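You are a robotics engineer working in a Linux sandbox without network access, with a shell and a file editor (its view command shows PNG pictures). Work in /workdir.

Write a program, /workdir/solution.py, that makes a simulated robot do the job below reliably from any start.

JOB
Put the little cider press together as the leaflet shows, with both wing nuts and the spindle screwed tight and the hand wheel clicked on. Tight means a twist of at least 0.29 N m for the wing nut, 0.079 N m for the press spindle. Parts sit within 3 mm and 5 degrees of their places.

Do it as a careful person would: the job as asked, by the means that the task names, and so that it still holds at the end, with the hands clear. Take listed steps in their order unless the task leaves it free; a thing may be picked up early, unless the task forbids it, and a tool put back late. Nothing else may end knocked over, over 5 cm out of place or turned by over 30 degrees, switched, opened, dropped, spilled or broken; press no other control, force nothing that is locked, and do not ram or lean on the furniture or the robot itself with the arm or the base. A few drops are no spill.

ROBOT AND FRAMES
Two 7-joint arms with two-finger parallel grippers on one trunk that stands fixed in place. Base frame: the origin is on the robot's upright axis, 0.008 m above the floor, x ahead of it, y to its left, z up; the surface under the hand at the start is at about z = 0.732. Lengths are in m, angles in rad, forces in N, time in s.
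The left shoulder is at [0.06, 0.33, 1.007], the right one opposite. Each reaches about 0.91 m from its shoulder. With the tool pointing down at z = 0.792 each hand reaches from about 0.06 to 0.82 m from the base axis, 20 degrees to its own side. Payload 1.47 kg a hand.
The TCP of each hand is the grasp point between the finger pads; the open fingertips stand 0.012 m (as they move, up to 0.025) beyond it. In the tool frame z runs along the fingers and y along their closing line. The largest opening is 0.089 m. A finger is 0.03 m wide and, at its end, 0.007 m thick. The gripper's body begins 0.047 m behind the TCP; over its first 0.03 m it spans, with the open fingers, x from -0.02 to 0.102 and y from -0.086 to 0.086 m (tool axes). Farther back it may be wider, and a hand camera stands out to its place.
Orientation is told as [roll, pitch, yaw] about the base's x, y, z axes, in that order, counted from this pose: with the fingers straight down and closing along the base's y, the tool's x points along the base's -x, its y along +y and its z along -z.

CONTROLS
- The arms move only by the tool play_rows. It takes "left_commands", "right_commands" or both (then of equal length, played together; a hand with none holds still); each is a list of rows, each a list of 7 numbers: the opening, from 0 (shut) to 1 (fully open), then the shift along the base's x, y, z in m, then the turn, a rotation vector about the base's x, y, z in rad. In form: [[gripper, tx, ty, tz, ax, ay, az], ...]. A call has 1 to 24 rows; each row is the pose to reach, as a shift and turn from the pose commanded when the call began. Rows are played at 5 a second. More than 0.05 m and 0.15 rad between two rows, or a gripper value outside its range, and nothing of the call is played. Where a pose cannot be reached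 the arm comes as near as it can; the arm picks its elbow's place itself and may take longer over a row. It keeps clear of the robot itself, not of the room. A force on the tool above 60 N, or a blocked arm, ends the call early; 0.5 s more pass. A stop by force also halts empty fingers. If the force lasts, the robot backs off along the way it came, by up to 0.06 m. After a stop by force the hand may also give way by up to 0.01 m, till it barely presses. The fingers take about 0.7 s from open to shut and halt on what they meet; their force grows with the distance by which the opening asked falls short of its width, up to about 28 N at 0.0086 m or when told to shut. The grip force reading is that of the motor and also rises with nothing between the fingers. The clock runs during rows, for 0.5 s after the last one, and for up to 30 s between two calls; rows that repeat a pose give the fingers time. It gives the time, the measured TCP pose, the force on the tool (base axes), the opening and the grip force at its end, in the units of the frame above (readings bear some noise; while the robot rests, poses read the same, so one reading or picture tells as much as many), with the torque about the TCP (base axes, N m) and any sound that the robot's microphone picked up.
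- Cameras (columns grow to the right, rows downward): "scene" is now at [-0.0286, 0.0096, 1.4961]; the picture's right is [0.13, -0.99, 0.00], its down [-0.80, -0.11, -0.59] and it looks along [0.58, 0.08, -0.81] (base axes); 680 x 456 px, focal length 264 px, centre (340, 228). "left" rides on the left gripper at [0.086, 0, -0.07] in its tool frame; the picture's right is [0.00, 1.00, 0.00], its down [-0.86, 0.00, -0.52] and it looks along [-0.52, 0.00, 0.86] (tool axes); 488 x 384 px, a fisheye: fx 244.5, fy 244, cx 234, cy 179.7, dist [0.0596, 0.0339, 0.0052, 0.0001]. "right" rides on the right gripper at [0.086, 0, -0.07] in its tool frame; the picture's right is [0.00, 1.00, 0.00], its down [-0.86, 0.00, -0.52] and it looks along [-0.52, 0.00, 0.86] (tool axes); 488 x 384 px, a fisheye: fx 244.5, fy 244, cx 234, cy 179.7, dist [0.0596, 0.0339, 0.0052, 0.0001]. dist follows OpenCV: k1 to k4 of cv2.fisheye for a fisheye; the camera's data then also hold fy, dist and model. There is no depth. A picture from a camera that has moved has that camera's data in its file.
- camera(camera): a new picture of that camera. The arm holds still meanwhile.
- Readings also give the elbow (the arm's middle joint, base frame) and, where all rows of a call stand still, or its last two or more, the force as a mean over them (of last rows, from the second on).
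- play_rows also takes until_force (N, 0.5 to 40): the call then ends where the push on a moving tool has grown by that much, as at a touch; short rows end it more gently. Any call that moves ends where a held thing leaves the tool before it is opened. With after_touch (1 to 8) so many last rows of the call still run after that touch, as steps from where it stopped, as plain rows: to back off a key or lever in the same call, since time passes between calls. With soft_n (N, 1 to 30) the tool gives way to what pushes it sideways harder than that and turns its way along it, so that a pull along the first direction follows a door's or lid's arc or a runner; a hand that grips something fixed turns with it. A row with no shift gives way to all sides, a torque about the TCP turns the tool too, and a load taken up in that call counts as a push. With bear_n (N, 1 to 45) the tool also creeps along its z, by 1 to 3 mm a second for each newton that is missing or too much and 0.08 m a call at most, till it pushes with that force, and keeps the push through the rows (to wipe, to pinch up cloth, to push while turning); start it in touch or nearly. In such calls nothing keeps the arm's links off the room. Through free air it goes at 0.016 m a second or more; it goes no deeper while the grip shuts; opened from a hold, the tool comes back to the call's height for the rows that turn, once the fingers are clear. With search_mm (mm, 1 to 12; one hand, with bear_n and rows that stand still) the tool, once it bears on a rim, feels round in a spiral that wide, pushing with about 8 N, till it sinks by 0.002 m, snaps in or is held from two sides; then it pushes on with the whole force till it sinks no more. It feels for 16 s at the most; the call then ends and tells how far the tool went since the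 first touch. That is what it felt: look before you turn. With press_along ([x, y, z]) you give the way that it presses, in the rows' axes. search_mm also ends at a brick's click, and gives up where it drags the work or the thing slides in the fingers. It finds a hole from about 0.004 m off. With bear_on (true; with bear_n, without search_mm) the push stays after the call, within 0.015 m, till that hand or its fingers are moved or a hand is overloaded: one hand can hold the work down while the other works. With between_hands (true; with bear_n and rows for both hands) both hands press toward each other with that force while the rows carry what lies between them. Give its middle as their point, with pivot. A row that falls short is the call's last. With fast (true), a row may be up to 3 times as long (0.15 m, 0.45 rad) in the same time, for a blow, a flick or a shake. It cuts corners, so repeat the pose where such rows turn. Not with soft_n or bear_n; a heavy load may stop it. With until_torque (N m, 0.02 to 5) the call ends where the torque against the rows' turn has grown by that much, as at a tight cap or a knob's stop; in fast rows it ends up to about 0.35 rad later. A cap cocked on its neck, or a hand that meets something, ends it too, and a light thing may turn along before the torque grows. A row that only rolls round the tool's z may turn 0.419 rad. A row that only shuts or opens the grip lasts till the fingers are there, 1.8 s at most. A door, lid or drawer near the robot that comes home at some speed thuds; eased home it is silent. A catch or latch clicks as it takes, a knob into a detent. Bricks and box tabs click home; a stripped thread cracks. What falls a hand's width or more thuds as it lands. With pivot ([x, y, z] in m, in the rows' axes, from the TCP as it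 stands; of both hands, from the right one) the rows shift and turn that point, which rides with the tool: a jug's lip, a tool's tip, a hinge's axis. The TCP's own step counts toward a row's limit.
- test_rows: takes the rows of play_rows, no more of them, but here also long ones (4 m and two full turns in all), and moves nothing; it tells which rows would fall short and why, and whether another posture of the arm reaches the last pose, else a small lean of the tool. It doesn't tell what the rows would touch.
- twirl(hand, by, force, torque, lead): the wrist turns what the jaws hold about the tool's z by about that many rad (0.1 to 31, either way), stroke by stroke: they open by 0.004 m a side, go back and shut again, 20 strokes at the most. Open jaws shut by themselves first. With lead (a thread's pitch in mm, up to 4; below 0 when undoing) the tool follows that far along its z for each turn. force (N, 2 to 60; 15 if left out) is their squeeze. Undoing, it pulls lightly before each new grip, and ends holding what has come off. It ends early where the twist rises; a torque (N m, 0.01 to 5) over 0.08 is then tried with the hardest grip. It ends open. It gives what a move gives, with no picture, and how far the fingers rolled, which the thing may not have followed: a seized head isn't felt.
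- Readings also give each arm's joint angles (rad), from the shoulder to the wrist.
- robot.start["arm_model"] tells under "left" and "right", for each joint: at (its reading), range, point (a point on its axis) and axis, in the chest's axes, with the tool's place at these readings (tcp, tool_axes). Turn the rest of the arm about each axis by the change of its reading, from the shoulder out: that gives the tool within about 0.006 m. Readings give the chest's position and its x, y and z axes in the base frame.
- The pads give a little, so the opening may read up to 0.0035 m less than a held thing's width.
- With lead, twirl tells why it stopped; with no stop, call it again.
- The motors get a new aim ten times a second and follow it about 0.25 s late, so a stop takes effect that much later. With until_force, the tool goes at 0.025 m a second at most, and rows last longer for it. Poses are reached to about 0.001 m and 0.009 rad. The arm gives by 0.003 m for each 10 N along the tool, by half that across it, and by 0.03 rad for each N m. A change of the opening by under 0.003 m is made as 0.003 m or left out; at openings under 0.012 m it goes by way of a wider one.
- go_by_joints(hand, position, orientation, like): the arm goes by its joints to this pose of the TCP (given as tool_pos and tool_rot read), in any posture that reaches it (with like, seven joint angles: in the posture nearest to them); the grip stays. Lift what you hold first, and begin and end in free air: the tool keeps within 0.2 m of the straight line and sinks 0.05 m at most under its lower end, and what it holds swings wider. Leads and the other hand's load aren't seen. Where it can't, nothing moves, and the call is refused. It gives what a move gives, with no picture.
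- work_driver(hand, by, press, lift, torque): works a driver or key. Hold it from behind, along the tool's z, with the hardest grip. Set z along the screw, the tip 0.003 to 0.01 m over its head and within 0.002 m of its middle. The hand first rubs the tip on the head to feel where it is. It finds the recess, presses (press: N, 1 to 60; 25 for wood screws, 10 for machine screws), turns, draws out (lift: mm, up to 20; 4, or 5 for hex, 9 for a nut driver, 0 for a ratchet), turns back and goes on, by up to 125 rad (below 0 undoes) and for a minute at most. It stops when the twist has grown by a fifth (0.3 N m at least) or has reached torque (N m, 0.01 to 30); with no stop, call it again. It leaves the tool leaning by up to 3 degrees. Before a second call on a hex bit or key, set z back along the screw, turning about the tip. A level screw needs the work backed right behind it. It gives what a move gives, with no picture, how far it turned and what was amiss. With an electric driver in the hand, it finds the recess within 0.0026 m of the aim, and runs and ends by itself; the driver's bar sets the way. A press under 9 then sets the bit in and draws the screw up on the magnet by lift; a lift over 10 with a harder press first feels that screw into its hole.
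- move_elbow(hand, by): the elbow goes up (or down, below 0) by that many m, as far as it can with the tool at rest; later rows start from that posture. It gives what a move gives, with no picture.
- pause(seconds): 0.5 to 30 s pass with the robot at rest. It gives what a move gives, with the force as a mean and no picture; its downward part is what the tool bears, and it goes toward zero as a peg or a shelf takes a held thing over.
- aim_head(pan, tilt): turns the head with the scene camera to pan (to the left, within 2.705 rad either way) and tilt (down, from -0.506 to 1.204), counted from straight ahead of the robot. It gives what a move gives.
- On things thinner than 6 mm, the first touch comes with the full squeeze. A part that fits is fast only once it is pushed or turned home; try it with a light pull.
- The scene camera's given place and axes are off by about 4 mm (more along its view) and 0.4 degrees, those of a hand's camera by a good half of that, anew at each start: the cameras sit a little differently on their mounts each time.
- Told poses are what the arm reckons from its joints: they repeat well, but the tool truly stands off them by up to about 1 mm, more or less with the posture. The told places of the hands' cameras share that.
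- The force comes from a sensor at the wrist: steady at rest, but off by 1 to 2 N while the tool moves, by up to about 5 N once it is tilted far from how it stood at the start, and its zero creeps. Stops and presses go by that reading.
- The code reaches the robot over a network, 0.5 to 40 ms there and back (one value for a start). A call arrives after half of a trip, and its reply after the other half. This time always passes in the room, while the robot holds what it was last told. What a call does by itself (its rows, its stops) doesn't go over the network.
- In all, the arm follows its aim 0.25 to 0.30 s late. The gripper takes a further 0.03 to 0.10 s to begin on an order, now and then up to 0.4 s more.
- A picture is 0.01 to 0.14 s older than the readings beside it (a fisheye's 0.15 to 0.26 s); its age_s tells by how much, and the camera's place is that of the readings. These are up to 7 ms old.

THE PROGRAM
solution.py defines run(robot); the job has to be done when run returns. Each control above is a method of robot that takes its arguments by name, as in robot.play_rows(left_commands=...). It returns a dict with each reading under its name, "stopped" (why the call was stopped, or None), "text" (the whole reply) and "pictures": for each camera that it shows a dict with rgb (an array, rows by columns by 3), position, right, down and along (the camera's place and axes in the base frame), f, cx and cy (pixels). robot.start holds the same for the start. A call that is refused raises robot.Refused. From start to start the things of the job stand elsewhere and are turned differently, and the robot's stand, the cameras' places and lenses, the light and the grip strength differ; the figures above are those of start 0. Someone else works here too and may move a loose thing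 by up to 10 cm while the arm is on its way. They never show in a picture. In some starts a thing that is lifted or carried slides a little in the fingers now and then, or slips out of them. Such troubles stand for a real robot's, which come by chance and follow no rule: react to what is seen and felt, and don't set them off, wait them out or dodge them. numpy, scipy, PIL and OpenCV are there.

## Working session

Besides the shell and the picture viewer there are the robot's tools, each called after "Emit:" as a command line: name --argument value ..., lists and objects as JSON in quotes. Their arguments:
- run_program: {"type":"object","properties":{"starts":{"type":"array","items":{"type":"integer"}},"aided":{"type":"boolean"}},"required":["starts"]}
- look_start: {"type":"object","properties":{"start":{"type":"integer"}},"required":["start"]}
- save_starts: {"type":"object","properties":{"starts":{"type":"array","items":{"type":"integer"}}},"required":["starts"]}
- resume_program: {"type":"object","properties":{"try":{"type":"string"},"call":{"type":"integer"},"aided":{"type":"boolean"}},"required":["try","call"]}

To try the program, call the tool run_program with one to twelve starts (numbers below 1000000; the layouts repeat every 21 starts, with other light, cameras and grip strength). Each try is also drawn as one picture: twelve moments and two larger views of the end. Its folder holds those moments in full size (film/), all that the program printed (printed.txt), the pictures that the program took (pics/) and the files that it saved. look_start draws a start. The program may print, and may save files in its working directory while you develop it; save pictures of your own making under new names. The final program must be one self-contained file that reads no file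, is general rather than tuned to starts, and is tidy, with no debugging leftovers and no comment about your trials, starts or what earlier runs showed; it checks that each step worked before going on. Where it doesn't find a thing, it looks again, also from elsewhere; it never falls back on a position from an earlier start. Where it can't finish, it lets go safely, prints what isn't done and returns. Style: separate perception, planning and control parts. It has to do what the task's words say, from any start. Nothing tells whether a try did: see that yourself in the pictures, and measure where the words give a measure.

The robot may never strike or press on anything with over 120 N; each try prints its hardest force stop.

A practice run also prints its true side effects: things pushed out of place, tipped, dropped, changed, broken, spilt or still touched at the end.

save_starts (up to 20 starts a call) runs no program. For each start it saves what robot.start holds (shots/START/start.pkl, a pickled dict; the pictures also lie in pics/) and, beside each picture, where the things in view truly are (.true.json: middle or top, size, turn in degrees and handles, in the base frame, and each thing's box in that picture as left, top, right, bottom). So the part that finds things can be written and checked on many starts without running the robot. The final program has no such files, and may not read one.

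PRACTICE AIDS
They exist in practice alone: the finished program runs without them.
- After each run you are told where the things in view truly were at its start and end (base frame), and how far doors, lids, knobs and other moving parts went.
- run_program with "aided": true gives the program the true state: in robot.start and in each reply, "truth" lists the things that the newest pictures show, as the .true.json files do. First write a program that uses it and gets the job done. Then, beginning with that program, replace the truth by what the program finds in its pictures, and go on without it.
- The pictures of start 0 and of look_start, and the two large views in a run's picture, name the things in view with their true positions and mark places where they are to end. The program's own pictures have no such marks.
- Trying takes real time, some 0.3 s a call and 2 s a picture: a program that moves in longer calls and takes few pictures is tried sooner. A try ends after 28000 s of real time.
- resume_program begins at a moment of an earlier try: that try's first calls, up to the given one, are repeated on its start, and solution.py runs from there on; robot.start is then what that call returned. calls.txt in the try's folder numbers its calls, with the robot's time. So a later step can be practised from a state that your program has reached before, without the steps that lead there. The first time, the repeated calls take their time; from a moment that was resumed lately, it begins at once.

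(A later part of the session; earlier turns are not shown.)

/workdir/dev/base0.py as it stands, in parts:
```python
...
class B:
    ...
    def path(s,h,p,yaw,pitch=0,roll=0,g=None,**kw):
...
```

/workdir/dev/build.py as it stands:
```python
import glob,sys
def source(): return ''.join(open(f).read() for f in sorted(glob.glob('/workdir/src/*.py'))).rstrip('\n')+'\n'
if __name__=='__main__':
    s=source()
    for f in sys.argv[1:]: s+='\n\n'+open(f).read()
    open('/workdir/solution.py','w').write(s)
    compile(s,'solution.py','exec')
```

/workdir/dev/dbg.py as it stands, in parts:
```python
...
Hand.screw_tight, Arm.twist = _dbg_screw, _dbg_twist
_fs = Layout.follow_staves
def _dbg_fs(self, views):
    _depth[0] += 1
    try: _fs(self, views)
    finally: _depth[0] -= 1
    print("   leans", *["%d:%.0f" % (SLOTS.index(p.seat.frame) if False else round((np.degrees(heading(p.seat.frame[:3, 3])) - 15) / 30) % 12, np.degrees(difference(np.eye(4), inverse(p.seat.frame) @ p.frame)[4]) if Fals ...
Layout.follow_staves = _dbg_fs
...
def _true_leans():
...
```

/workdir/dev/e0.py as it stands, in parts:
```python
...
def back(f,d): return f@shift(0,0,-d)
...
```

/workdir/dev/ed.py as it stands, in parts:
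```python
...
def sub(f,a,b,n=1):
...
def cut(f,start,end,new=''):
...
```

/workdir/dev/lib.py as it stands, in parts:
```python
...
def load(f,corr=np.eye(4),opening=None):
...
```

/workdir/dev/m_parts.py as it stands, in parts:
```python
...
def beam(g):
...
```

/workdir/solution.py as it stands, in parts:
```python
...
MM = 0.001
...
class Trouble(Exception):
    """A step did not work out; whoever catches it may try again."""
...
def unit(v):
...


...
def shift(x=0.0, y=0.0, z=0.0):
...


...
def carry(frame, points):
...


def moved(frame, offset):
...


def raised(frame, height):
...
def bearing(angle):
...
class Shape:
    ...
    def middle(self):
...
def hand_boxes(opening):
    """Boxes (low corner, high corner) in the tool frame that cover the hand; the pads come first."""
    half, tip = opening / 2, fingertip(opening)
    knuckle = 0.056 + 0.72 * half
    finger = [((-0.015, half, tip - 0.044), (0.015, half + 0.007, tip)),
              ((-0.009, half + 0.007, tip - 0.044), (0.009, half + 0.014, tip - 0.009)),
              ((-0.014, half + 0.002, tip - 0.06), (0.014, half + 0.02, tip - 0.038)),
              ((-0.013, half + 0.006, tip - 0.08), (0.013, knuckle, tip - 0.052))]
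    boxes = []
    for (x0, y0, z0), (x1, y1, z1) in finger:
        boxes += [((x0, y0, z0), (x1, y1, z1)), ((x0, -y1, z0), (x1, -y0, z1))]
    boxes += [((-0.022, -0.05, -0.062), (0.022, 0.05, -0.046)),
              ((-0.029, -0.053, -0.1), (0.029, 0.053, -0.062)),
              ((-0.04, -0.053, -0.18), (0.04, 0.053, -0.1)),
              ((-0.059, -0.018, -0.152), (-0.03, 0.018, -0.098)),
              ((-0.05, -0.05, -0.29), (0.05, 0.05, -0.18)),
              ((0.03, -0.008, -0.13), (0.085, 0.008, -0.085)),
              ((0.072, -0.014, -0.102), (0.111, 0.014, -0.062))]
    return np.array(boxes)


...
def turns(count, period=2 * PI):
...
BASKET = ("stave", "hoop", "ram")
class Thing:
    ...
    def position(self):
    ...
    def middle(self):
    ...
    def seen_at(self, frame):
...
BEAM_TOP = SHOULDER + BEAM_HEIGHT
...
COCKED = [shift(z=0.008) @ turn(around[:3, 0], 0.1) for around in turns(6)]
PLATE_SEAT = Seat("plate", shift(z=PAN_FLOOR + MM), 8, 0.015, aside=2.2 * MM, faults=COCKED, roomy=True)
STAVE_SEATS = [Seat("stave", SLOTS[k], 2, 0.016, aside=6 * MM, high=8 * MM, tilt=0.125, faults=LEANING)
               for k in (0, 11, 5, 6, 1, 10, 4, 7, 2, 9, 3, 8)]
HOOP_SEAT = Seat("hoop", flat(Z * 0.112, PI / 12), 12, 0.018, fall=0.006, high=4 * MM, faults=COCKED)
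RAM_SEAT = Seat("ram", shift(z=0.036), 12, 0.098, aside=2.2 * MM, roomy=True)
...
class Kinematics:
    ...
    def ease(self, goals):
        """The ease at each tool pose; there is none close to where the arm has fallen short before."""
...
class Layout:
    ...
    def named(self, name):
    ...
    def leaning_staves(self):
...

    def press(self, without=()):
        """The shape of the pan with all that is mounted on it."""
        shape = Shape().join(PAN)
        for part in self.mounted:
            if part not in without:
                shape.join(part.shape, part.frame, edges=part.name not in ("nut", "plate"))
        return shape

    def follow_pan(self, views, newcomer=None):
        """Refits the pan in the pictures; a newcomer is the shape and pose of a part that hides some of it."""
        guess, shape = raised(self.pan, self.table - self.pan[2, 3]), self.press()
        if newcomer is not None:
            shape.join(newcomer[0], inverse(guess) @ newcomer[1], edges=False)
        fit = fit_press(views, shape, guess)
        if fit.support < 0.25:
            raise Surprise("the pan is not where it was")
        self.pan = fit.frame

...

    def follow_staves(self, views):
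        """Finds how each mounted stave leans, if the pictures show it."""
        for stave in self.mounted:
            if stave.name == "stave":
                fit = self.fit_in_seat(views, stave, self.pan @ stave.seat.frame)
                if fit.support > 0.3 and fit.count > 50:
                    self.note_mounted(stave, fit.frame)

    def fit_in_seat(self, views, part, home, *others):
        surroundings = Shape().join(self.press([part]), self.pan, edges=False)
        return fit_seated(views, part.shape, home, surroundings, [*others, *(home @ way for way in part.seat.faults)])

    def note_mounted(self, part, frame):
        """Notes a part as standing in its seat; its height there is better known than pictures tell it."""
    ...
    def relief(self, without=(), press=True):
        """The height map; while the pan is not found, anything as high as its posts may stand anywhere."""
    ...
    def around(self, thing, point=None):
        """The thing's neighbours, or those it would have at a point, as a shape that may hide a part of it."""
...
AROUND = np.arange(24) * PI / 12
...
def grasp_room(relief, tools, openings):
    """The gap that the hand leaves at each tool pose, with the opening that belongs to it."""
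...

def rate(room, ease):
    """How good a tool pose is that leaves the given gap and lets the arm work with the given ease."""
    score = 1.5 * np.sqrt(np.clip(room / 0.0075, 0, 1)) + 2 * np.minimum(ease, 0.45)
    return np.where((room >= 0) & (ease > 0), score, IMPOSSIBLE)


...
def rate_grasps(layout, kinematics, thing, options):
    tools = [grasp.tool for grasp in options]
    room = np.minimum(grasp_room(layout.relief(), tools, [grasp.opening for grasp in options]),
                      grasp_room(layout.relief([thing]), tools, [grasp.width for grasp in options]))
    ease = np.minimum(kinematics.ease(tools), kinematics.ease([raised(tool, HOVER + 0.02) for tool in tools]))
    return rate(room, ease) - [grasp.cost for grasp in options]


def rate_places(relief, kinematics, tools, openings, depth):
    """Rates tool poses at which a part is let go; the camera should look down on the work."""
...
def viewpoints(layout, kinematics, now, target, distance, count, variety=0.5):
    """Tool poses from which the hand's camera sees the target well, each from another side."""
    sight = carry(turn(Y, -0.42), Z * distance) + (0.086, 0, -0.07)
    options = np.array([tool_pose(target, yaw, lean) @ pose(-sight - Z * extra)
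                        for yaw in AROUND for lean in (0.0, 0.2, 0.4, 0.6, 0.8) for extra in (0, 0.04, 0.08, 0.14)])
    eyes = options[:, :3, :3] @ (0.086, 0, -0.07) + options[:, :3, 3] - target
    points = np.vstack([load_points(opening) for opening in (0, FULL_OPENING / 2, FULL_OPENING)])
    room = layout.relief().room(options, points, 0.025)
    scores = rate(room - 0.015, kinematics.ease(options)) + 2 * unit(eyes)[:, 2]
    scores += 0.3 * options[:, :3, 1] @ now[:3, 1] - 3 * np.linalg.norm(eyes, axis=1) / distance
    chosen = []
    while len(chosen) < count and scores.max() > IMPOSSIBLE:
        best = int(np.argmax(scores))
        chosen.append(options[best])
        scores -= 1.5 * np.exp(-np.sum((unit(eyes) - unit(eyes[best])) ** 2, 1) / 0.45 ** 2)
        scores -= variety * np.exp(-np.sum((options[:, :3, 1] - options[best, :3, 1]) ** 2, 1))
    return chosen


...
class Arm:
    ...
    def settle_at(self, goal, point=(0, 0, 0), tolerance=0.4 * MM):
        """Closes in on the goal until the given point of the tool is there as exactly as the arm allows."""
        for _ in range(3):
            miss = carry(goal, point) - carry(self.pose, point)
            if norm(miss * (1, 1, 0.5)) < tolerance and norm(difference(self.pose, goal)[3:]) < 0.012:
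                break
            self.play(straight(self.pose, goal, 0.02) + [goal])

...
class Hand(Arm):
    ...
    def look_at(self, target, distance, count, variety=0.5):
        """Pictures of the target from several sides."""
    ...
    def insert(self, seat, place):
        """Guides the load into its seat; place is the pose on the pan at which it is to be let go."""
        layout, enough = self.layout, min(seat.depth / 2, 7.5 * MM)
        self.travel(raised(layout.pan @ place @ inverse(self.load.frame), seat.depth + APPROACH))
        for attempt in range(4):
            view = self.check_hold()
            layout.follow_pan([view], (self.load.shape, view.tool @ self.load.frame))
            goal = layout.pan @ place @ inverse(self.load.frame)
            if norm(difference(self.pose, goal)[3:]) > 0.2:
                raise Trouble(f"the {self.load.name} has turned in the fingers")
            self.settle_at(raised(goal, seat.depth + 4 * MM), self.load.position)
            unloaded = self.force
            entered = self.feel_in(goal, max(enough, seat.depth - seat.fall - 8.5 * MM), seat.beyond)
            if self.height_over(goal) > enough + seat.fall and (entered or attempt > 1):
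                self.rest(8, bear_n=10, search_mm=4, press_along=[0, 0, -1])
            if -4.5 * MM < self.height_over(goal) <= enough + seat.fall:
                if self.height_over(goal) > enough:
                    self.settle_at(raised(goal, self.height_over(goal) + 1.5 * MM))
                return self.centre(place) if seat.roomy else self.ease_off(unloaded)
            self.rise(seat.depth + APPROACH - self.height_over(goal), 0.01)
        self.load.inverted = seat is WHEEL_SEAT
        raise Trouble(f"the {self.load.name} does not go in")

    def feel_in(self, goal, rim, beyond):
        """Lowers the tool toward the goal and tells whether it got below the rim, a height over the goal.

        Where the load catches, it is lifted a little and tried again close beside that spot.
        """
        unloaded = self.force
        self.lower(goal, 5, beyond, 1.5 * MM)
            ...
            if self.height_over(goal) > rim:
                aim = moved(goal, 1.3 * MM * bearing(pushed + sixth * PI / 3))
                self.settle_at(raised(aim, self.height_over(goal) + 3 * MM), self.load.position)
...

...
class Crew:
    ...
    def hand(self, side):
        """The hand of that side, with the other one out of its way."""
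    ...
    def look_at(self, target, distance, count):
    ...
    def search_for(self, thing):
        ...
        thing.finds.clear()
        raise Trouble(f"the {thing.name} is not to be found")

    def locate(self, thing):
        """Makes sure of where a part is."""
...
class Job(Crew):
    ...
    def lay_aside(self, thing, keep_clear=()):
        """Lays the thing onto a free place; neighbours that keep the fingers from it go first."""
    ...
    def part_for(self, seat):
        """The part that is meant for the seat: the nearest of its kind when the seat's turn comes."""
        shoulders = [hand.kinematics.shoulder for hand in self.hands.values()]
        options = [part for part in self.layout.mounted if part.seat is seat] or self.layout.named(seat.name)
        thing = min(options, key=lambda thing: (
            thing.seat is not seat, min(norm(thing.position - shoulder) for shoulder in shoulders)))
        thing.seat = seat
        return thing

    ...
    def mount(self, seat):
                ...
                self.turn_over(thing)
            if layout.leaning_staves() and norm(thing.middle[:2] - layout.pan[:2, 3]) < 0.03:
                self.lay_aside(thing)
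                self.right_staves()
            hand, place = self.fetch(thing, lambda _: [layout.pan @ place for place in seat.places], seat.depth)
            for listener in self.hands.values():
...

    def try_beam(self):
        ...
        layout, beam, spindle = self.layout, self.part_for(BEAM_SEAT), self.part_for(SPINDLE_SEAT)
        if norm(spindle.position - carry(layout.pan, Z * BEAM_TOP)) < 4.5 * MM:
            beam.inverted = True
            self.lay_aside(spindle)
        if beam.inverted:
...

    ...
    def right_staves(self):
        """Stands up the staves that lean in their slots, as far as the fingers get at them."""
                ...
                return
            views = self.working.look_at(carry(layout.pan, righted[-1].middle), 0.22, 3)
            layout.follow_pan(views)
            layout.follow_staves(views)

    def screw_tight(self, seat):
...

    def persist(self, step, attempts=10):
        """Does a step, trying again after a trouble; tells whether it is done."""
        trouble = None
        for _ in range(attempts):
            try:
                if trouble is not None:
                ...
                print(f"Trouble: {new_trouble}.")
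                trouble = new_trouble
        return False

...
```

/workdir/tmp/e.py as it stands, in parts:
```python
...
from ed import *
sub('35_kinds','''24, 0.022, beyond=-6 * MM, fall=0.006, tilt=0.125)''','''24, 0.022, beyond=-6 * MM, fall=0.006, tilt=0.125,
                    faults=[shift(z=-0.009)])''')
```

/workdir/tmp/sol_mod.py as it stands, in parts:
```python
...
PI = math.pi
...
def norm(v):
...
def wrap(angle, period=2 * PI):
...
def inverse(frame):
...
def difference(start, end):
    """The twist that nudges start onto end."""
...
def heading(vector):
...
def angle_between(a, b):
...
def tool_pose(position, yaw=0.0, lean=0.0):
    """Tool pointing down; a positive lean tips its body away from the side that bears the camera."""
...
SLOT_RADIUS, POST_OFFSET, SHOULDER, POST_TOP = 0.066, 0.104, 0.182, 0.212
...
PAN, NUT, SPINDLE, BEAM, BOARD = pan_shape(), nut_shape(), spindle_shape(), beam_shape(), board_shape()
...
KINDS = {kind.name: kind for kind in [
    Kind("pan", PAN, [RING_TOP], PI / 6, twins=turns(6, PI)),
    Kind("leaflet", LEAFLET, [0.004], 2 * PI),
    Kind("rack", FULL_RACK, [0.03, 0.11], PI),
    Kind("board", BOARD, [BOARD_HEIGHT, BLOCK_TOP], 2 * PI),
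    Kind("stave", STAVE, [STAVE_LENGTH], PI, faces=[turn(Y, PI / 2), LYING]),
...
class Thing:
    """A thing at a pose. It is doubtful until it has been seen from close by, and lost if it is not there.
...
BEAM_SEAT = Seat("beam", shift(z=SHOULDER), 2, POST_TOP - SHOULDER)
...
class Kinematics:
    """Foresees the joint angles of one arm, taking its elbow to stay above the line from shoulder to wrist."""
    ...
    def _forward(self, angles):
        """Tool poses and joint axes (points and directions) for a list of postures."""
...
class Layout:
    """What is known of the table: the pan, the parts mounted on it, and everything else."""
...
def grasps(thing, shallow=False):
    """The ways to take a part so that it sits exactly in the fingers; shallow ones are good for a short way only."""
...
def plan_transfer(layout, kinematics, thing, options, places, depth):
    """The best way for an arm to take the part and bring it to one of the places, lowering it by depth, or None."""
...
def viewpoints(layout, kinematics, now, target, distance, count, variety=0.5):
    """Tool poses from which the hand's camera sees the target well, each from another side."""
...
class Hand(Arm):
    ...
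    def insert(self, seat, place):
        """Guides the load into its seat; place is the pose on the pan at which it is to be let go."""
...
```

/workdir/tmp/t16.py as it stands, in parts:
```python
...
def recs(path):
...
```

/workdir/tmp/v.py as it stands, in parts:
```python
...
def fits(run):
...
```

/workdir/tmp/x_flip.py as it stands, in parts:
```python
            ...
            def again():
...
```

```bash
cd /workdir && cat > tmp/t58.py <<'EOF'
import sys; sys.path.insert(0,'/workdir/tmp'); sys.path.insert(0,'/workdir/dev')
from t16 import *
import glob, collections
st=collections.defaultdict(list)
for d in sorted(glob.glob('/workdir/runs/04[128]*')+glob.glob('/workdir/runs/03[567]*')):
    S=sorted(glob.glob(d+'/state*.pk'))
    if not S: continue
    labs=[(int(s[-7:-3]),pickle.load(open(s,'rb'))['label']) for s in S]
    F=[(int(f[1][0][1:5]),f) for f in recs(d+'/fits.pk') if f[0]=='fit_press']; R=recs(d+'/calls.pk')
    for (a,l),(b,_) in zip(labs,labs[1:]):
        G=[(n,f) for n,f in F if a<n<=b]
        if l.startswith('mounting') and len(G)>1 and len(G[0][1][1])==1 and len(G[-1][1][1])==2:
            g=G[0][1][3]; one=difference(g,G[0][1][4]); two=difference(g,G[-1][1][4])
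            lowers=sum('until_force' in r[3] for r in R if G[0][0]<r[0]<G[-1][0])
            st[l].append((np.degrees(one[5]),np.degrees(two[5]),norm(one[:2])*1000,norm(one[:2]-two[:2])*1000,lowers,d[14:]))
np.set_printoptions(precision=2)
for l,v in st.items():
    a=np.array([x[:5] for x in v]); print(l,len(a),'rms',np.sqrt((a[:,:4]**2).mean(0)),'max',np.abs(a).max(0),'many',(a[:,4]>3).sum())
for l in ('beam','nut','spindle','hoop','wheel'): print(l,[(np.round(x[:5],1).tolist(),x[5]) for x in st['mounting the '+l] if x[4]>3])
EOF
python3 tmp/t58.py; grep -n "class Trouble" -A14 src/*.py | cut -d- -f3-
```

```text
mounting the plate 51 rms [0.08 0.09 0.39 0.36] max [0.24 0.28 0.67 0.83 2.  ] many 0
mounting the stave 574 rms [0.18 0.17 0.48 0.38] max [ 0.79  0.9   1.72  1.09 15.  ] many 8
mounting the hoop 32 rms [0.2  0.13 0.69 0.71] max [0.74 0.29 1.33 1.27 7.  ] many 5
mounting the ram 33 rms [0.29 0.15 1.12 0.69] max [1.18 0.38 2.45 1.41 3.  ] many 0
mounting the beam 51 rms [0.48 0.38 1.15 1.35] max [ 2.52  1.68  5.73  6.95 28.  ] many 3
mounting the nut 98 rms [0.24 0.22 1.27 0.99] max [ 0.75  0.68  6.78  4.1  21.  ] many 6
mounting the spindle 45 rms [0.36 0.33 1.28 1.38] max [ 1.77  1.57  2.74  5.75 21.  ] many 4
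mounting the wheel 44 rms [0.21 0.37 0.93 1.31] max [ 0.62  2.27  2.65  7.73 28.  ] many 1
beam [([0.3, 1.1, 0.0, 2.4, 9.0], '048_start151'), ([-2.5, -1.7, 5.7, 3.6, 9.0], '048_start153'), ([-0.3, 0.7, 0.6, 6.9, 28.0], '048_start154')]
nut [([-0.1, -0.2, 0.7, 0.5, 4.0], '035_start47'), ([-0.2, -0.1, 2.5, 2.2, 5.0], '035_start48'), ([-0.1, 0.1, 1.9, 1.6, 5.0], '035_start49'), ([0.3, 0.2, 0.4, 0.8, 5.0], '041_start116'), ([-0.7, 0.0, 4.2, 4.1, 21.0], '041_start124'), ([0.6, -0.2, 0.7, 1.5, 6.0], '048_start161')]
spindle [([0.5, 0.6, 1.3, 0.1, 16.0], '042_start110'), ([0.1, 0.0, 1.3, 1.2, 15.0], '042_start127'), ([0.1, -0.0, 0.6, 0.8, 21.0], '048_start150'), ([-0.0, -0.1, 0.7, 1.9, 21.0], '048_start160')]
hoop [([0.0, 0.0, 0.7, 0.4, 7.0], '035_start48'), ([-0.2, -0.1, 0.4, 0.1, 7.0], '041_start119'), ([0.0, 0.0, 1.1, 1.2, 7.0], '042_start109'), ([-0.1, -0.1, 0.3, 0.1, 7.0], '048_start153'), ([-0.0, -0.2, 1.0, 0.7, 7.0], '048_start161')]
wheel [([0.1, -2.3, 2.6, 7.7, 28.0], '048_start153')]
src/10_geometry.py:24:class Trouble(Exception):
    """A step did not work out; whoever catches it may try again."""


class Shortfall(Trouble):
    """The trouble that an arm does not get to where it should go."""


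class Surprise(Trouble):
    """A trouble which suggests that things no longer stand as they were seen."""


# ======================================================================================
# Geometry
# ======================================================================================
```

```bash
cd /workdir && awk '/^== .*mounting the spindle/,/^== .*screwing the spindle/' runs/042_start127/printed.txt | cut -c1-150; cat dev/ed.py; cat dev/resume.py
```

```text
== #793 mounting the spindle t=1574 real=1878
   fit_closely spindle v0798r v0802r sup 0.50 n 350 at [ 703.9 -467.2  750.1] d [-0.1 -0.2 -0.3] [ 0.8  1.3 -1.5]
   fit_resting spindle v0806r sup 0.41 n 166 at [ 704.3 -467.   750.5] d [0.4 0.2 0.4] [1.  2.1 0.3]
   #808 lower 5N left -0.5 dxy [ 0.1 -0.2] F [-0.4  0.5 -0.7]
   #809 shut 28.8 F [ 0.1  0.2 -0.7] tilt 0
   #812 elbow r -0.19
   fit_held  v0814r sup 0.44 n 114 at [-10.9   0.1  10.5] d [-2.7  0.1 -1.1] [ 0.  -0.5 -0.2]
   fit_press  v0814r sup 0.35 n 139 at [504.8  15.4 735.3] d [ 0.7 -1.1 -0.1] [0.  0.  0.1]
   #818 lower 5N left 25.4 dxy [-0.5 -0. ] F [-0.9 -1.9 -2.3]
   #822 lower 5N left 25.6 dxy [ 0.9 -0.2] F [-1.1 -2.  -2. ]
   #826 lower 5N left 25.7 dxy [0.  0.2] F [-0.8 -1.9 -2.2]
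   #828 lower 5N left 25.4 dxy [-0.2  0.3] F [-1.2 -1.6 -2.6]
   #830 lower 5N left 25.4 dxy [ 0.  -0.2] F [-0.7 -2.  -2.1]
   #832 lower 5N left 25.5 dxy [0.3 0.2] F [-0.8 -1.6 -1.8]
   #836 lower 5N left 21.8 dxy [-1.7  0.1] F [-3.  -0.5 -4.1]
   fit_held  v0838r sup 0.44 n 114 at [-10.9   0.2  10.9] d [-2.7  0.2 -0.7] [ 0.  -0.8 -0.1]
   fit_press  v0838r sup 0.39 n 129 at [504.6  16.3 735.3] d [-0.2  0.8 -0.1] [0.  0.  0.1]
   #842 lower 5N left 25.4 dxy [0.3 0.3] F [-0.9 -2.5 -1.4]
   #846 lower 5N left 25.7 dxy [0.3 0.9] F [-1.1 -2.3 -1.9]
   #850 lower 5N left 25.4 dxy [-0.4  0.4] F [-1.2 -2.4 -1.9]
   #854 lower 5N left 25.5 dxy [ 0.7 -0.5] F [-0.8 -2.2 -2. ]
   #858 lower 5N left 25.3 dxy [0.  0.9] F [-0.7 -2.3 -2.2]
   #861 lower 5N left 23.9 dxy [-0.4  0.8] F [-2.3 -2.2 -3. ]
   #865 lower 5N left 25.1 dxy [0.6 0.1] F [-0.4 -1.9 -2. ]
   fit_held  v0867r sup 0.49 n 114 at [-12.2  -0.2  12.8] d [-3.9 -0.2  1.2] [-0.   1.   0.2]
   fit_press  v0867r sup 0.35 n 132 at [505.2  16.4 735.3] d [ 0.6  0.2 -0. ] [ 0.   0.  -0.3]
   #871 lower 5N left 0.4 dxy [-0.7 -0.2] F [-1.2 -2.  -2.5]
   #875 elbow r 0.04
   fit_press  v0878r v0880r sup 0.49 n 2397 at [505.   16.7 736. ] d [-0.3  0.2  0.6] [0.  0.  0.1]
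   fit_seated  v0878r v0880r sup 0.51 n 238 at [504.6  16.2 944. ] d [-0.4 -0.5 -0. ] [0.  0.2 0.2]
== #880 screwing the spindle tight t=1697 real=2022
def _p(f): return f if '.' in f else '/workdir/src/%s.py' % f
def sub(f,a,b,n=1):
    f=_p(f); s=open(f).read(); assert s.count(a)>=1,(f,a); open(f,'w').write(s.replace(a,b) if n==0 else s.replace(a,b,n))
def cut(f,start,end,new=''):
    f=_p(f); s=open(f).read(); a=s.index(start); b=s.index(end,a+1) if end else len(s); open(f,'w').write(s[:a]+new+s[b:])
def restore(robot, path):
    s = _pk.load(open('/workdir/' + path, 'rb')); st = int(path.split('start')[1].split('/')[0]) % 21
    base = _pk.load(open('/workdir/shots/%d/start.pkl' % min(st, 19), 'rb'))
    robot.start = {**base, **s.get('start', {})}; job = Job(robot); L = job.layout
    L.table, L.pan = s['layout'][:2]
    def mk(n, f, *flags):
        t = Thing(KINDS[n], f, RACK if n == 'rack' else None)
        if flags: t.doubtful, t.lost = flags
        return t
    L.mounted = [mk(*t) for t in s['layout'][2]]; L.things = [mk(*t) for t in s['layout'][3]]
    for p in L.mounted: p.seat = min((s for s in SEATS if s.name == p.name), key=lambda s: norm(s.frame[:3, 3] - p.position))
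    for side, h in job.hands.items(): h.correction, h.asked = s['hands'][side]
    job.hands['left'].call('pause', seconds=.5)
    return job
def go_on(robot, path, stop=None):
    job = restore(robot, path); steps = list(job.steps()); label = _pk.load(open('/workdir/' + path, 'rb'))['label']
    n = len(job.layout.mounted); i = 0
    while n: n -= steps[i][0].startswith('mounting'); i += 1
    while steps[i][0] != label: i += 1
    for l, s in steps[i:]:
        if stop and stop in l: break
        if not job.persist(s): print('Not done', l); break
    job.persist(job.withdraw); _final(robot)
```

```bash
cd /workdir && cat > tmp/t59.py <<'EOF'
import sys; sys.path.insert(0,'/workdir/tmp'); sys.path.insert(0,'/workdir/dev')
from t16 import *
for r in recs('/workdir/runs/042_start127/calls.pk'):
    if 815<=r[0]<=830 or 868<=r[0]<=871: print(r[0],r[4][:3,3]*1000,r[6],(r[7]*100).round(),r[5].round(2).tolist(),str(r[9])[:140])
EOF
python3 tmp/t59.py
```

```text
815 [493.5  18.1 979.8] [-1.2 -2.3 -3.3] [ -3. -24.  38.] [0.65, 0.37, 0.5, 2.2, -1.87, 1.62, 2.5] None
816 [494.7  17.9 979.7] [-1.  -2.6 -3.7] [ -6. -29.  43.] [0.64, 0.37, 0.5, 2.2, -1.87, 1.61, 2.51] None
817 [493.5  17.9 980.4] [-1.1 -1.9 -3.8] [ -6. -32.  34.] [0.64, 0.36, 0.5, 2.21, -1.88, 1.61, 2.5] None
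818 [493.7  18.  979.2] [-0.9 -1.9 -2.3] [ -6. -35.  34.] [0.65, 0.37, 0.5, 2.2, -1.88, 1.61, 2.51] stopped in row 4 (right hand): the force on the tool changed by as much as was asked; the commanded pose now lies on the row's line, as far 
819 [496.   18.3 982.4] [-1.  -2.2 -3.6] [ -7. -30.  38.] [0.64, 0.37, 0.5, 2.19, -1.87, 1.61, 2.5] None
820 [495.   18.  981.9] [-0.9 -1.8 -3.6] [ -7. -29.  30.] [0.64, 0.37, 0.5, 2.2, -1.87, 1.61, 2.5] None
821 [495.1  18.  981.9] [-1.  -2.  -3.6] [ -7. -29.  33.] [0.64, 0.37, 0.5, 2.2, -1.87, 1.61, 2.5] None
822 [496.4  17.8 979.4] [-1.1 -2.  -2. ] [ -5. -33.  36.] [0.64, 0.37, 0.5, 2.2, -1.88, 1.61, 2.51] stopped in row 6 (right hand): the force on the tool changed by as much as was asked; the commanded pose now lies on the row's line, as far 
823 [494.8  18.5 981.5] [-0.9 -2.  -3.3] [ -4. -24.  33.] [0.64, 0.36, 0.5, 2.19, -1.86, 1.6, 2.49] None
824 [494.6  19.6 983.3] [-1.  -2.2 -3.3] [ -6. -24.  37.] [0.64, 0.36, 0.5, 2.2, -1.87, 1.6, 2.5] None
825 [494.7  19.4 982.3] [-1.  -2.2 -3.6] [ -7. -28.  37.] [0.64, 0.37, 0.5, 2.19, -1.87, 1.61, 2.5] None
826 [494.9  19.4 979.5] [-0.8 -1.9 -2.2] [ -6. -33.  36.] [0.65, 0.38, 0.5, 2.19, -1.87, 1.61, 2.51] stopped in row 6 (right hand): the force on the tool changed by as much as was asked; the commanded pose now lies on the row's line, as far 
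827 [494.7  17.1 982.1] [-1.1 -1.6 -3.3] [ -3. -24.  28.] [0.64, 0.36, 0.5, 2.21, -1.88, 1.6, 2.5] None
828 [494.7  17.2 979.2] [-1.2 -1.6 -2.6] [ -5. -38.  33.] [0.64, 0.37, 0.5, 2.2, -1.88, 1.61, 2.51] stopped in row 6 (right hand): the force on the tool changed by as much as was asked; the commanded pose now lies on the row's line, as far 
829 [493.6  19.  982. ] [-1.1 -1.9 -3.5] [ -6. -26.  32.] [0.65, 0.36, 0.5, 2.2, -1.87, 1.6, 2.49] None
830 [493.6  19.  979.2] [-0.7 -2.  -2.1] [ -4. -31.  39.] [0.65, 0.37, 0.5, 2.2, -1.88, 1.61, 2.5] stopped in row 6 (right hand): the force on the tool changed by as much as was asked; the commanded pose now lies on the row's line, as far 
868 [492.1  19.7 981. ] [-1.  -2.1 -3.1] [ -3. -23.  35.] [0.65, 0.35, 0.5, 2.2, -1.85, 1.58, 2.48] None
869 [493.4  19.  981.7] [-1.1 -2.5 -3.2] [ -4. -24.  43.] [0.65, 0.35, 0.5, 2.2, -1.85, 1.58, 2.48] None
870 [492.2  19.9 981.6] [-0.9 -2.2 -3.3] [ -4. -26.  38.] [0.65, 0.36, 0.5, 2.19, -1.84, 1.6, 2.48] None
871 [491.9  19.1 955.8] [-1.2 -2.  -2.5] [ -1. -22.  36.] [0.66, 0.42, 0.48, 2.19, -1.87, 1.62, 2.54] stopped in row 19 (right hand): the force on the tool changed by as much as was asked; the commanded pose now lies on the row's line, as far
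```

```bash
cd /workdir && cp -r src tmp/src_048 && cat > tmp/e1.py <<'EOF'
import sys; sys.path.insert(0,'/workdir/dev')
from ed import *
sub('30_models','((-0.059, -0.018, -0.152), (-0.03, 0.018, -0.098)),','((-0.061, -0.022, -0.152), (-0.03, 0.022, -0.079)),')
sub('10_geometry','''class Trouble(Exception):
    """A step did not work out; whoever catches it may try again."""

''','''class Trouble(Exception):
    """A step did not work out; whoever catches it may try again, at a cost to their patience."""

    cost = 1


class Loss(Trouble):
    """The trouble that a search of the whole table has not turned up a part."""

    cost = 5

''')
sub('78_lookout','raise Trouble(f"the {thing.name} is not to be found")','raise Loss(f"the {thing.name} is not to be found")')
sub('80_job','def persist(self, step, attempts=10):','def persist(self, step, patience=15):')
sub('80_job','''        for _ in range(attempts):
''','''        while patience > 0:
''')
sub('80_job','''                trouble = new_trouble
''','''                trouble, patience = new_trouble, patience - new_trouble.cost
''')
# wrist
sub('66_grasps','''def rate(room, ease):''','''def wrist_at_risk(relief, tools):
    """Tells for each tool pose whether the wrist may brush something, wherever the elbow happens to swing it."""
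    ring = np.array([radius * bearing(angle) - height * Z for angle in AROUND
                     for radius, height in ((0.076, 0.2), (0.105, 0.215), (0.12, 0.245))])
    return relief.room(tools, ring) < 0.015


def rate(room, ease):''')
sub('66_grasps','''    tools = [grasp.tool for grasp in options]
    room = np.minimum(grasp_room(layout.relief(), tools, [grasp.opening for grasp in options]),''','''    tools, relief = np.reshape([grasp.tool for grasp in options], (-1, 4, 4)), layout.relief()
    room = np.minimum(grasp_room(relief, tools, [grasp.opening for grasp in options]),''')
sub('66_grasps','''    return rate(room, ease) - [grasp.cost for grasp in options]


def rate_places''','''    return rate(room, ease) - 0.6 * wrist_at_risk(relief, tools) - [grasp.cost for grasp in options]


def rate_places''')
sub('66_grasps','''    room = layout.relief().room(options, points, 0.025)
    scores = rate(room - 0.015, kinematics.ease(options)) + 2 * unit(eyes)[:, 2]
''','''    relief = layout.relief()
    scores = rate(relief.room(options, points, 0.025) - 0.015, kinematics.ease(options))
    scores += 2 * unit(eyes)[:, 2] - 3 * wrist_at_risk(relief, options)
''')
# settle guard
sub('70_control','''        """Closes in on the goal until the given point of the tool is there as exactly as the arm allows."""
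        for _ in range(3):
            miss = carry(goal, point) - carry(self.pose, point)
            if norm(miss * (1, 1, 0.5)) < tolerance and norm(difference(self.pose, goal)[3:]) < 0.012:
                break
''','''        """Closes in on the goal until the given point of the tool is there, unless something pushes back."""
        unloaded = self.force
        for _ in range(3):
            miss = carry(goal, point) - carry(self.pose, point)
            arrived = norm(miss * (1, 1, 0.5)) < tolerance and norm(difference(self.pose, goal)[3:]) < 0.012
            if arrived or norm(self.force - unloaded) > 7:
                break
''')
# feel_in ring
sub('72_hand','''            entered = self.feel_in(goal, max(enough, seat.depth - seat.fall - 8.5 * MM), seat.beyond)
''','''            rim = max(enough, seat.depth - seat.fall - 8.5 * MM)
            entered = self.feel_in(goal, rim, seat.beyond, 2.4 * MM if attempt % 2 else 1.3 * MM)
''')
sub('72_hand','def feel_in(self, goal, rim, beyond):','def feel_in(self, goal, rim, beyond, radius):')
sub('72_hand','it is lifted a little and tried again close beside that spot.','it is lifted a little and tried again around that spot, at the radius.')
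sub('72_hand','moved(goal, 1.3 * MM * bearing(pushed','moved(goal, radius * bearing(pushed')
# basket
sub('64_layout','''    def press(self, without=()):
        """The shape of the pan with all that is mounted on it."""
''','''    def press(self, without=(), plain=()):
        """The shape of the pan with all that is mounted on it; plain kinds of parts show no edges in it."""
''')
sub('64_layout','edges=part.name not in ("nut", "plate"))','edges=part.name not in ("nut", "plate", *plain))')
sub('64_layout','def follow_pan(self, views, newcomer=None):','def follow_pan(self, views, newcomer=None, plain=()):')
sub('64_layout','self.table - self.pan[2, 3]), self.press()','self.table - self.pan[2, 3]), self.press(plain=plain)')
cut('64_layout','    def follow_staves(','    def fit_in_seat','''    def follow_basket(self, views):
        """Finds where the hoop sits and how each mounted stave leans, as far as the pictures show it."""
        for part in reversed(self.mounted):
            if part.name in ("hoop", "stave"):
                fit = self.fit_in_seat(views, part, self.pan @ part.seat.frame)
                if fit.support > 0.3 and fit.count > 50:
                    self.note_mounted(part, fit.frame)

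''')
sub('80_job','follow_staves','follow_basket',0)
sub('80_job','''            views = self.working.look_at(carry(layout.pan, righted[-1].middle), 0.22, 3)
            layout.follow_pan(views)
            layout.follow_basket(views)
''','''            self.inspect_basket(self.working.look_at(carry(layout.pan, righted[-1].middle), 0.22, 3))

    def inspect_basket(self, views):
        self.layout.follow_pan(views, plain=BASKET)
        self.layout.follow_basket(views)

    def mend_basket(self, thing):
        """Stands up the staves that a loose part has pushed over, as it fell or as it was set down askew."""
        layout = self.layout
        if thing.fallen and any(part.name == "stave" for part in layout.mounted):
            self.locate(thing)
            self.inspect_basket(self.look_at((layout.pan @ HOOP_SEAT.frame)[:3, 3], 0.24, 3))
        on_top = norm(thing.middle[:2] - layout.pan[:2, 3]) < 0.08
        if layout.leaning_staves() and on_top:
            self.lay_aside(thing)
        if thing.fallen or on_top:
            self.right_staves()
''')
sub('80_job','''            if layout.leaning_staves() and norm(thing.middle[:2] - layout.pan[:2, 3]) < 0.03:
                self.lay_aside(thing)
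                self.right_staves()
''','''            self.mend_basket(thing)
''')
sub('35_kinds','''PLATE_SEAT =''','''SHOVED = [shift(*0.005 * around[:3, 0]) for around in turns(6)]
PLATE_SEAT =''')
sub('35_kinds','high=4 * MM, faults=COCKED)','high=4 * MM, faults=COCKED + SHOVED)')
# beam
sub('80_job','''        if norm(spindle.position - carry(layout.pan, Z * BEAM_TOP)) < 4.5 * MM:
            beam.inverted = True
''','''        sunk = raised(layout.pan, BEAM_TOP)
        if beam in layout.mounted and norm(spindle.position - sunk[:3, 3]) < 5 * MM:
            beam.inverted = True
            spindle.seen_at(sunk)
''')
# hemmed-in staves
sub('64_layout','''    def press(self''','''    def is_hemmed_in(self, thing):
        """Tells whether a part has fallen among staves that still stand in the rack."""
        return thing.fallen and any(norm((stave.middle - thing.middle)[:2]) < 0.09
                                    for stave in self.named("stave") if not stave.fallen)

    def press(self''')
sub('80_job','''        """The part that is meant for the seat: the nearest of its kind when the seat's turn comes."""
        shoulders = [hand.kinematics.shoulder for hand in self.hands.values()]
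        options = [part for part in self.layout.mounted if part.seat is seat] or self.layout.named(seat.name)
        thing = min(options, key=lambda thing: (
            thing.seat is not seat, min(norm(thing.position - shoulder) for shoulder in shoulders)))
''','''        """The part that is meant for the seat: the handiest of its kind when the seat's turn comes."""
        layout, shoulders = self.layout, [hand.kinematics.shoulder for hand in self.hands.values()]
        options = [part for part in layout.mounted if part.seat is seat] or layout.named(seat.name)
        thing = min(options, key=lambda thing: (layout.is_hemmed_in(thing), thing.seat is not seat,
                                                min(norm(thing.position - shoulder) for shoulder in shoulders)))
''')
sub('dev/dbg.py','Layout.follow_staves','Layout.follow_basket',0)
sub('dev/dbg.py','"| true", _true_leans())','*[p.position[:2] * 1000 for p in self.mounted if p.name == "hoop"], "| true", _true_leans())')
EOF
python3 tmp/e1.py && python3 dev/build.py && awk 'length>120' solution.py; cat dev/lib.py | head -40
```

```text
import sys,pickle,glob,os,json,time; sys.path.insert(0,'/workdir/dev')
import build
open('/workdir/tmp/sol_mod.py','w').write(build.source()); sys.path.insert(0,'/workdir/tmp')
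from sol_mod import *
from rect import tile
np.set_printoptions(precision=2,suppress=True,linewidth=170)
def rpy_pose(p,r): return pose(p,Rotation.from_euler('xyz',r).as_matrix()@np.diag([-1.,1,-1]))
NOM=pose((0.086,0,-0.07),np.array([[0,1,0],[-.8566,0,-.516],[-.516,0,.8566]]).T)
def load(f,corr=np.eye(4),opening=None):
    d=pickle.load(open(f,'rb')); r=d.get('read',{}); tool=None; op=None; h=None
    if d.get('model')=='fisheye':
        if 'left_tool_pos' in r:
            h='left' if norm(d['position']-np.array(r['left_tool_pos']))<.13 and abs(norm(d['position']-np.array(r['left_tool_pos']))-.111)<abs(norm(d['position']-np.array(r['right_tool_pos']))-.111) else 'right'
            tool=rpy_pose(r[h+'_tool_pos'],r[h+'_tool_rot']); op=r[h+'_grip_width']
        else:
            tool=View(d).frame@inverse(NOM); op=0.0888
    v=View(d,corr,tool,op if opening is None else opening); v.d=d; v.hand=h; return v
def draw(v,shape,frame,sc=3,pad=12,gam=.65,box=None,extra=()):
    P=shape.seen_from(carry(inverse(frame),v.eye)); ok=~shape.hides(P,carry(inverse(frame),v.eye)); W=carry(frame,P); ok&=v.shows(W)
    uv=v.project(W[ok])
    H,Wd=v.rgb.shape[:2]
    if box is None: box=[int(max(0,uv[:,0].min()-pad)),int(max(0,uv[:,1].min()-pad)),int(min(Wd,uv[:,0].max()+pad)),int(min(H,uv[:,1].max()+pad))] if len(uv) else [0,0,Wd,H]
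    im=(255*(v.d['rgb'][box[1]:box[3],box[0]:box[2],::-1]/255.)**gam).astype(np.uint8)
    if sc>20: sc=sc/max(im.shape[:2])
    im=cv2.resize(im,None,fx=sc,fy=sc,interpolation=cv2.INTER_CUBIC)
    for p in (uv-box[:2]+.5)*sc-.5: cv2.circle(im,(int(round(p[0]*8)),int(round(p[1]*8))),7,(0,255,0),-1,cv2.LINE_AA,3)
    return im
def bundle(views,model,x0,sig,reaches=(6,4,3,2,2,1.5,1.5),hand=True):
    """model(x)-> (shape, [frame per view], [camera correction per view]); same sample count for all x"""
    x=np.array(x0,float); sig=np.array(sig,float); free=np.nonzero(sig>0)[0]
    def pts(x):
        sh,fr,co=model(x); out=[]
        for i,(v,f,c) in enumerate(zip(views,fr,co)):
            s=sh[i] if isinstance(sh,list) else sh
            cf=v.frame@c; e=carry(inverse(f),cf[:3,3]); P=s.seen_from(e); out.append((s,f,cf,e,P,v.project(carry(f,P),cf)))
        return out
    for reach in reaches:
        base=pts(x); obs=[]
        for v,(s,f,cf,e,P,uv) in zip(views,base):
            old=v.frame; v.frame=cf; W=carry(f,P); ok=~s.hides(P,e)
```

```bash
cd /workdir && cat > tmp/t60.py <<'EOF'
# planning regression: new build against run 047's
import sys; sys.path.insert(0,'/workdir/tmp'); sys.path.insert(0,'/workdir/dev')
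from t16 import *
import glob, collections, sol_mod as N, solution_047 as O
def lay(M,s):
    L=M.Layout(); L.table,L.pan=s['layout'][:2]
    mk=lambda n,f,*fl: M.Thing(M.KINDS[n],f,M.RACK if n=='rack' else None)
    L.mounted=[mk(*t) for t in s['layout'][2]]; L.things=[mk(*t) for t in s['layout'][3]]
    for p in L.mounted: p.seat=min((x for x in M.SEATS if x.name==p.name),key=lambda x:norm(x.frame[:3,3]-p.position))
    return L
def plan(M,s):
    L=lay(M,s); seat=[x for x in M.SEATS if not any(p.seat is x for p in L.mounted)][0]
    K={h:M.Kinematics(s['start'],h) for h in ('left','right')}
    t=min(L.named(seat.name),key=lambda t:min(norm(t.position-k.shoulder) for k in K.values()))
    sides=('left','right') if t.position[1]>0 else ('right','left')
    vp=M.viewpoints(L,K[sides[0]],tool_pose((.4,0,1),PI),t.middle,t.kind.distance,2) if seat.name!='stave' else []
    vp=[(round(np.degrees(angle_between(v[:3,2],-Z))),round(norm(carry(v,(.086,0,-.07))-t.middle)*100)) for v in vp]
    for h in sides:
        p=M.plan_transfer(L,K[h],t,M.grasps(t),[L.pan@x for x in seat.places],seat.depth)
        if p:
            tool=p.place@inverse(t.frame)@p.grasp.tool
            return seat.name,h[0],round(np.degrees(angle_between(p.grasp.tool[:3,2],-Z))),round(float(p.grasp.cost),2),round(np.degrees(wrap(heading((inverse(L.pan)@tool)[:3,2]),PI))) if seat.name in ('nut','spindle') else 0,vp
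    return seat.name,None,vp
if __name__=='__main__':
  for d in sorted(glob.glob('/workdir/runs/'+sys.argv[1])):
    seen=set()
    for f in sorted(glob.glob(d+'/state*.pk')):
        s=pickle.load(open(f,'rb')); n=len(s['layout'][2])
        if not s['label'].startswith('mounting') or n in seen or n>=20: continue
        seen.add(n); a,b=plan(O,s),plan(N,s)
        if a!=b: print(d[-3:],n,a,'->',b[1:],flush=True)
EOF
(timeout 560 python3 tmp/t60.py '041*' > tmp/o1.txt & timeout 560 python3 tmp/t60.py '042*' > tmp/o2.txt; wait); cat tmp/o1.txt tmp/o2.txt | tr -d "'" | grep -v stave; cat tmp/o1.txt tmp/o2.txt | tr -d "'" | grep stave | sed 's/stave, //; s/, 0, \[\]//g' | tr '\n' ';'
```

```text
116 18 (spindle, r, 26, 0.23, 15, [(23, 19), (46, 19)]) -> (r, 9, 0.07, 75, [(23, 19), (46, 19)])
117 18 (spindle, r, 26, 0.23, 15, [(23, 19), (46, 19)]) -> (r, 26, 0.23, 30, [(23, 19), (46, 19)])
121 18 (spindle, l, 26, 1.08, -75, [(23, 19), (46, 19)]) -> (l, 17, 0.82, -75, [(23, 19), (46, 19)])
105 18 (spindle, r, 9, 0.07, 75, [(23, 19), (0, 19)]) -> (r, 0, 0.0, 75, [(23, 19), (0, 19)])
106 16 (nut, r, 9, 0.07, 30, [(11, 19), (46, 19)]) -> (r, 9, 0.07, 30, [(11, 19), (34, 19)])
108 18 (spindle, r, 26, 0.23, 0, [(11, 19), (46, 19)]) -> (r, 26, 0.23, 30, [(11, 19), (0, 19)])
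110 16 (nut, r, 26, 0.23, 1, [(11, 19), (0, 19)]) -> (r, 9, 0.07, 1, [(11, 19), (0, 19)])
110 18 (spindle, r, 26, 0.23, 0, [(11, 19), (46, 19)]) -> (r, 9, 0.07, 75, [(11, 19), (46, 19)])
110 19 (wheel, r, 41, 0.7, 0, [(23, 19), (46, 23)]) -> (r, 41, 1.05, 0, [(23, 19), (46, 23)])
117 8 (l, 11, 0.4) -> (l, 6, 0.44);120 8 (l, 6, 0.32) -> (l, 6, 0.44);121 8 (l, 6, 0.32) -> (l, 6, 0.44);123 8 (l, 6, 0.32) -> (l, 0, 0.24);124 8 (l, 6, 0.32) -> (l, 11, 0.4);125 8 (l, 6, 0.32) -> (l, 6, 0.44);107 8 (l, 6, 0.32) -> (l, 0, 0.24);111 5 (l, 6, 0.32) -> (l, 0, 0.24);111 6 (l, 6, 0.32) -> (l, 6, 0.44);113 8 (l, 6, 0.32) -> (l, 11, 0.4);128 8 (l, 6, 0.32) -> (l, 0, 0.24);
```

```bash
cd /workdir && cat > tmp/t61.py <<'EOF'
from t60 import *
for run,n in [('037_start55',1082),('037_start70',1101),('035_start49',759),('048_start160',735),('043_start117',337),('042_start112',682),('041_start117',873),('041_start114',691),('042_start127',645),('048_start159',1368),('048_start152',1425),('037_start65',401)]:
    d='/workdir/runs/'+run; s=pickle.load(open([x for x in sorted(glob.glob(d+'/state*.pk')) if int(x[-7:-3])<=n][-1],'rb')); L=lay(N,s)
    r=[r for r in recs(d+'/calls.pk') if r[0]==n][0]; K=Kinematics(s['start'],r[1]); P=K._forward(r[5][None])[1][0]
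    posts=carry(inverse(r[4])@L.pan,[(-POST_OFFSET,0,POST_TOP),(POST_OFFSET,0,POST_TOP)]); p=min(posts,key=lambda p:norm(p[:2]))
    t=min(L.things,key=lambda t:norm(t.middle-r[4][:3,3]))
    vp=viewpoints(L,K,r[4],t.middle,t.kind.distance,3)
    print(run,r[1],s['label'],wrist_at_risk(L.relief(),[r[4]]),'post r %.0f z %.0f'%(norm(p[:2])*1000,p[2]*1000),'wrist',carry(inverse(r[4]),P[4])*1000,t.name,wrist_at_risk(L.relief(),vp))
EOF
cd tmp && python3 t61.py
```

```text
037_start55 right mounting the spindle [ True] post r 128 z -265 wrist [ -39.35   64.85 -247.06] spindle [False False False]
037_start70 right mounting the nut [ True] post r 139 z -246 wrist [ -21.87   72.52 -246.26] nut [False False False]
035_start49 right mounting the nut [ True] post r 139 z -249 wrist [ -19.99   73.12 -246.32] nut [False False False]
048_start160 right mounting the spindle [ True] post r 139 z -244 wrist [ -25.37   71.18 -247.06] spindle [False False False]
043_start117 left mounting the beam [ True] post r 160 z -260 wrist [   3.69   75.58 -247.05] nut [False False False]
042_start112 right mounting the nut [ True] post r 131 z -253 wrist [ -11.18   74.66 -246.19] nut [False False False]
041_start117 right mounting the spindle [False] post r 152 z -348 wrist [ -31.97   69.36 -246.54] spindle [False False False]
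041_start114 right mounting the nut [False] post r 138 z -292 wrist [ -37.25   66.31 -247.06] nut [False False False]
042_start127 right mounting the nut [ True] post r 145 z -307 wrist [ -15.96   74.2  -246.73] nut [False False False]
048_start159 right mounting the spindle [False] post r 138 z -295 wrist [ -60.27   47.05 -246.78] spindle [False False False]
048_start152 right mounting the wheel [ True] post r 125 z -192 wrist [ -75.26    7.05 -247.38] board [False False False]
037_start65 right mounting the stave [ True] post r 124 z -200 wrist [  47.36  -59.61 -246.53] ram [False False False]
```

```bash
cd /workdir && python3 - <<'EOF'
import sys; sys.path.insert(0,'/workdir/dev')
from ed import *
sub('66_grasps','(0.105, 0.215), (0.12, 0.245))','(0.105, 0.215), (0.12, 0.245), (0.125, 0.28))')
EOF
cat > tmp/t62.py <<'EOF'
from t60 import *
for run,a in [('048_start153',581),('048_start154',523),('048_start152',544)]:
    d='/workdir/runs/'+run; s=pickle.load(open(d+'/state%04d.pk'%a,'rb'))
    for f in [f for f in recs(d+'/fits.pk') if f[0]=='fit_press' and len(f[1])==2 and int(f[1][0][1:5])>a][:2]:
        L=lay(N,s); vs=[lv(f'{d}/{t}.pkl') for t in f[1]]; p0=L.pan; t0=time.time()
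        L.follow_pan(vs,(BEAM,L.pan@BEAM_SEAT.frame),plain=BASKET); L.follow_basket(vs)
        print(run,f[1],difference(p0,L.pan)*1000,[round(np.degrees(p.frame[:3,2]@p.seat.frame[:3,0])) for p in L.mounted if p.name=='stave'],[p.position*1000 for p in L.mounted if p.name=='hoop'],round(time.time()-t0,1))
EOF
cd tmp && python3 t62.py
```

```text
048_start153 ['v0794r', 'v0796r'] [-2.31 -6.   -1.02  0.    0.   20.65] [-1, 0, 0, 0, 0, -1, 0, 1, 0, -2, 0, -1] [array([  5.28,  -5.51, 112.  ])] 2.6
048_start153 ['v0830r', 'v0832r'] [-2.17 -6.5  -0.89  0.    0.   18.29] [-1, 0, 0, 0, 1, 0, -1, -2, 0, 0, -4, -1] [array([  5.32,  -5.22, 112.  ])] 2.5
048_start154 ['v0935r', 'v0937r'] [ 1.27  0.3  -1.35  0.    0.   -6.88] [-1, 0, 0, -4, 0, 0, 0, -2, 0, -2, 0, 2] [array([  6.41,   0.39, 112.  ])] 2.5
048_start154 ['v0965r', 'v0967r'] [ 1.06  0.63 -1.32  0.    0.   -8.22] [-1, 0, 0, -5, 0, -2, -4, -5, 0, 0, -3, -5] [array([  6.49,   0.43, 112.  ])] 2.5
048_start152 ['v0576r', 'v0578r'] [ 0.39 -0.48 -0.75  0.    0.   -0.54] [0, -1, 0, 0, -4, 0, 0, -1, 0, -2, 0, 0] [array([  0.56,   0.56, 112.  ])] 2.5
048_start152 ['v0887l', 'v0889l'] [ 0.67  0.97 -0.84  0.    0.    8.14] [0, 0, 0, 0, 1, -2, 2, 0, 0, -2, 0, 1] [array([  0.58,   0.  , 112.  ])] 2.6
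```

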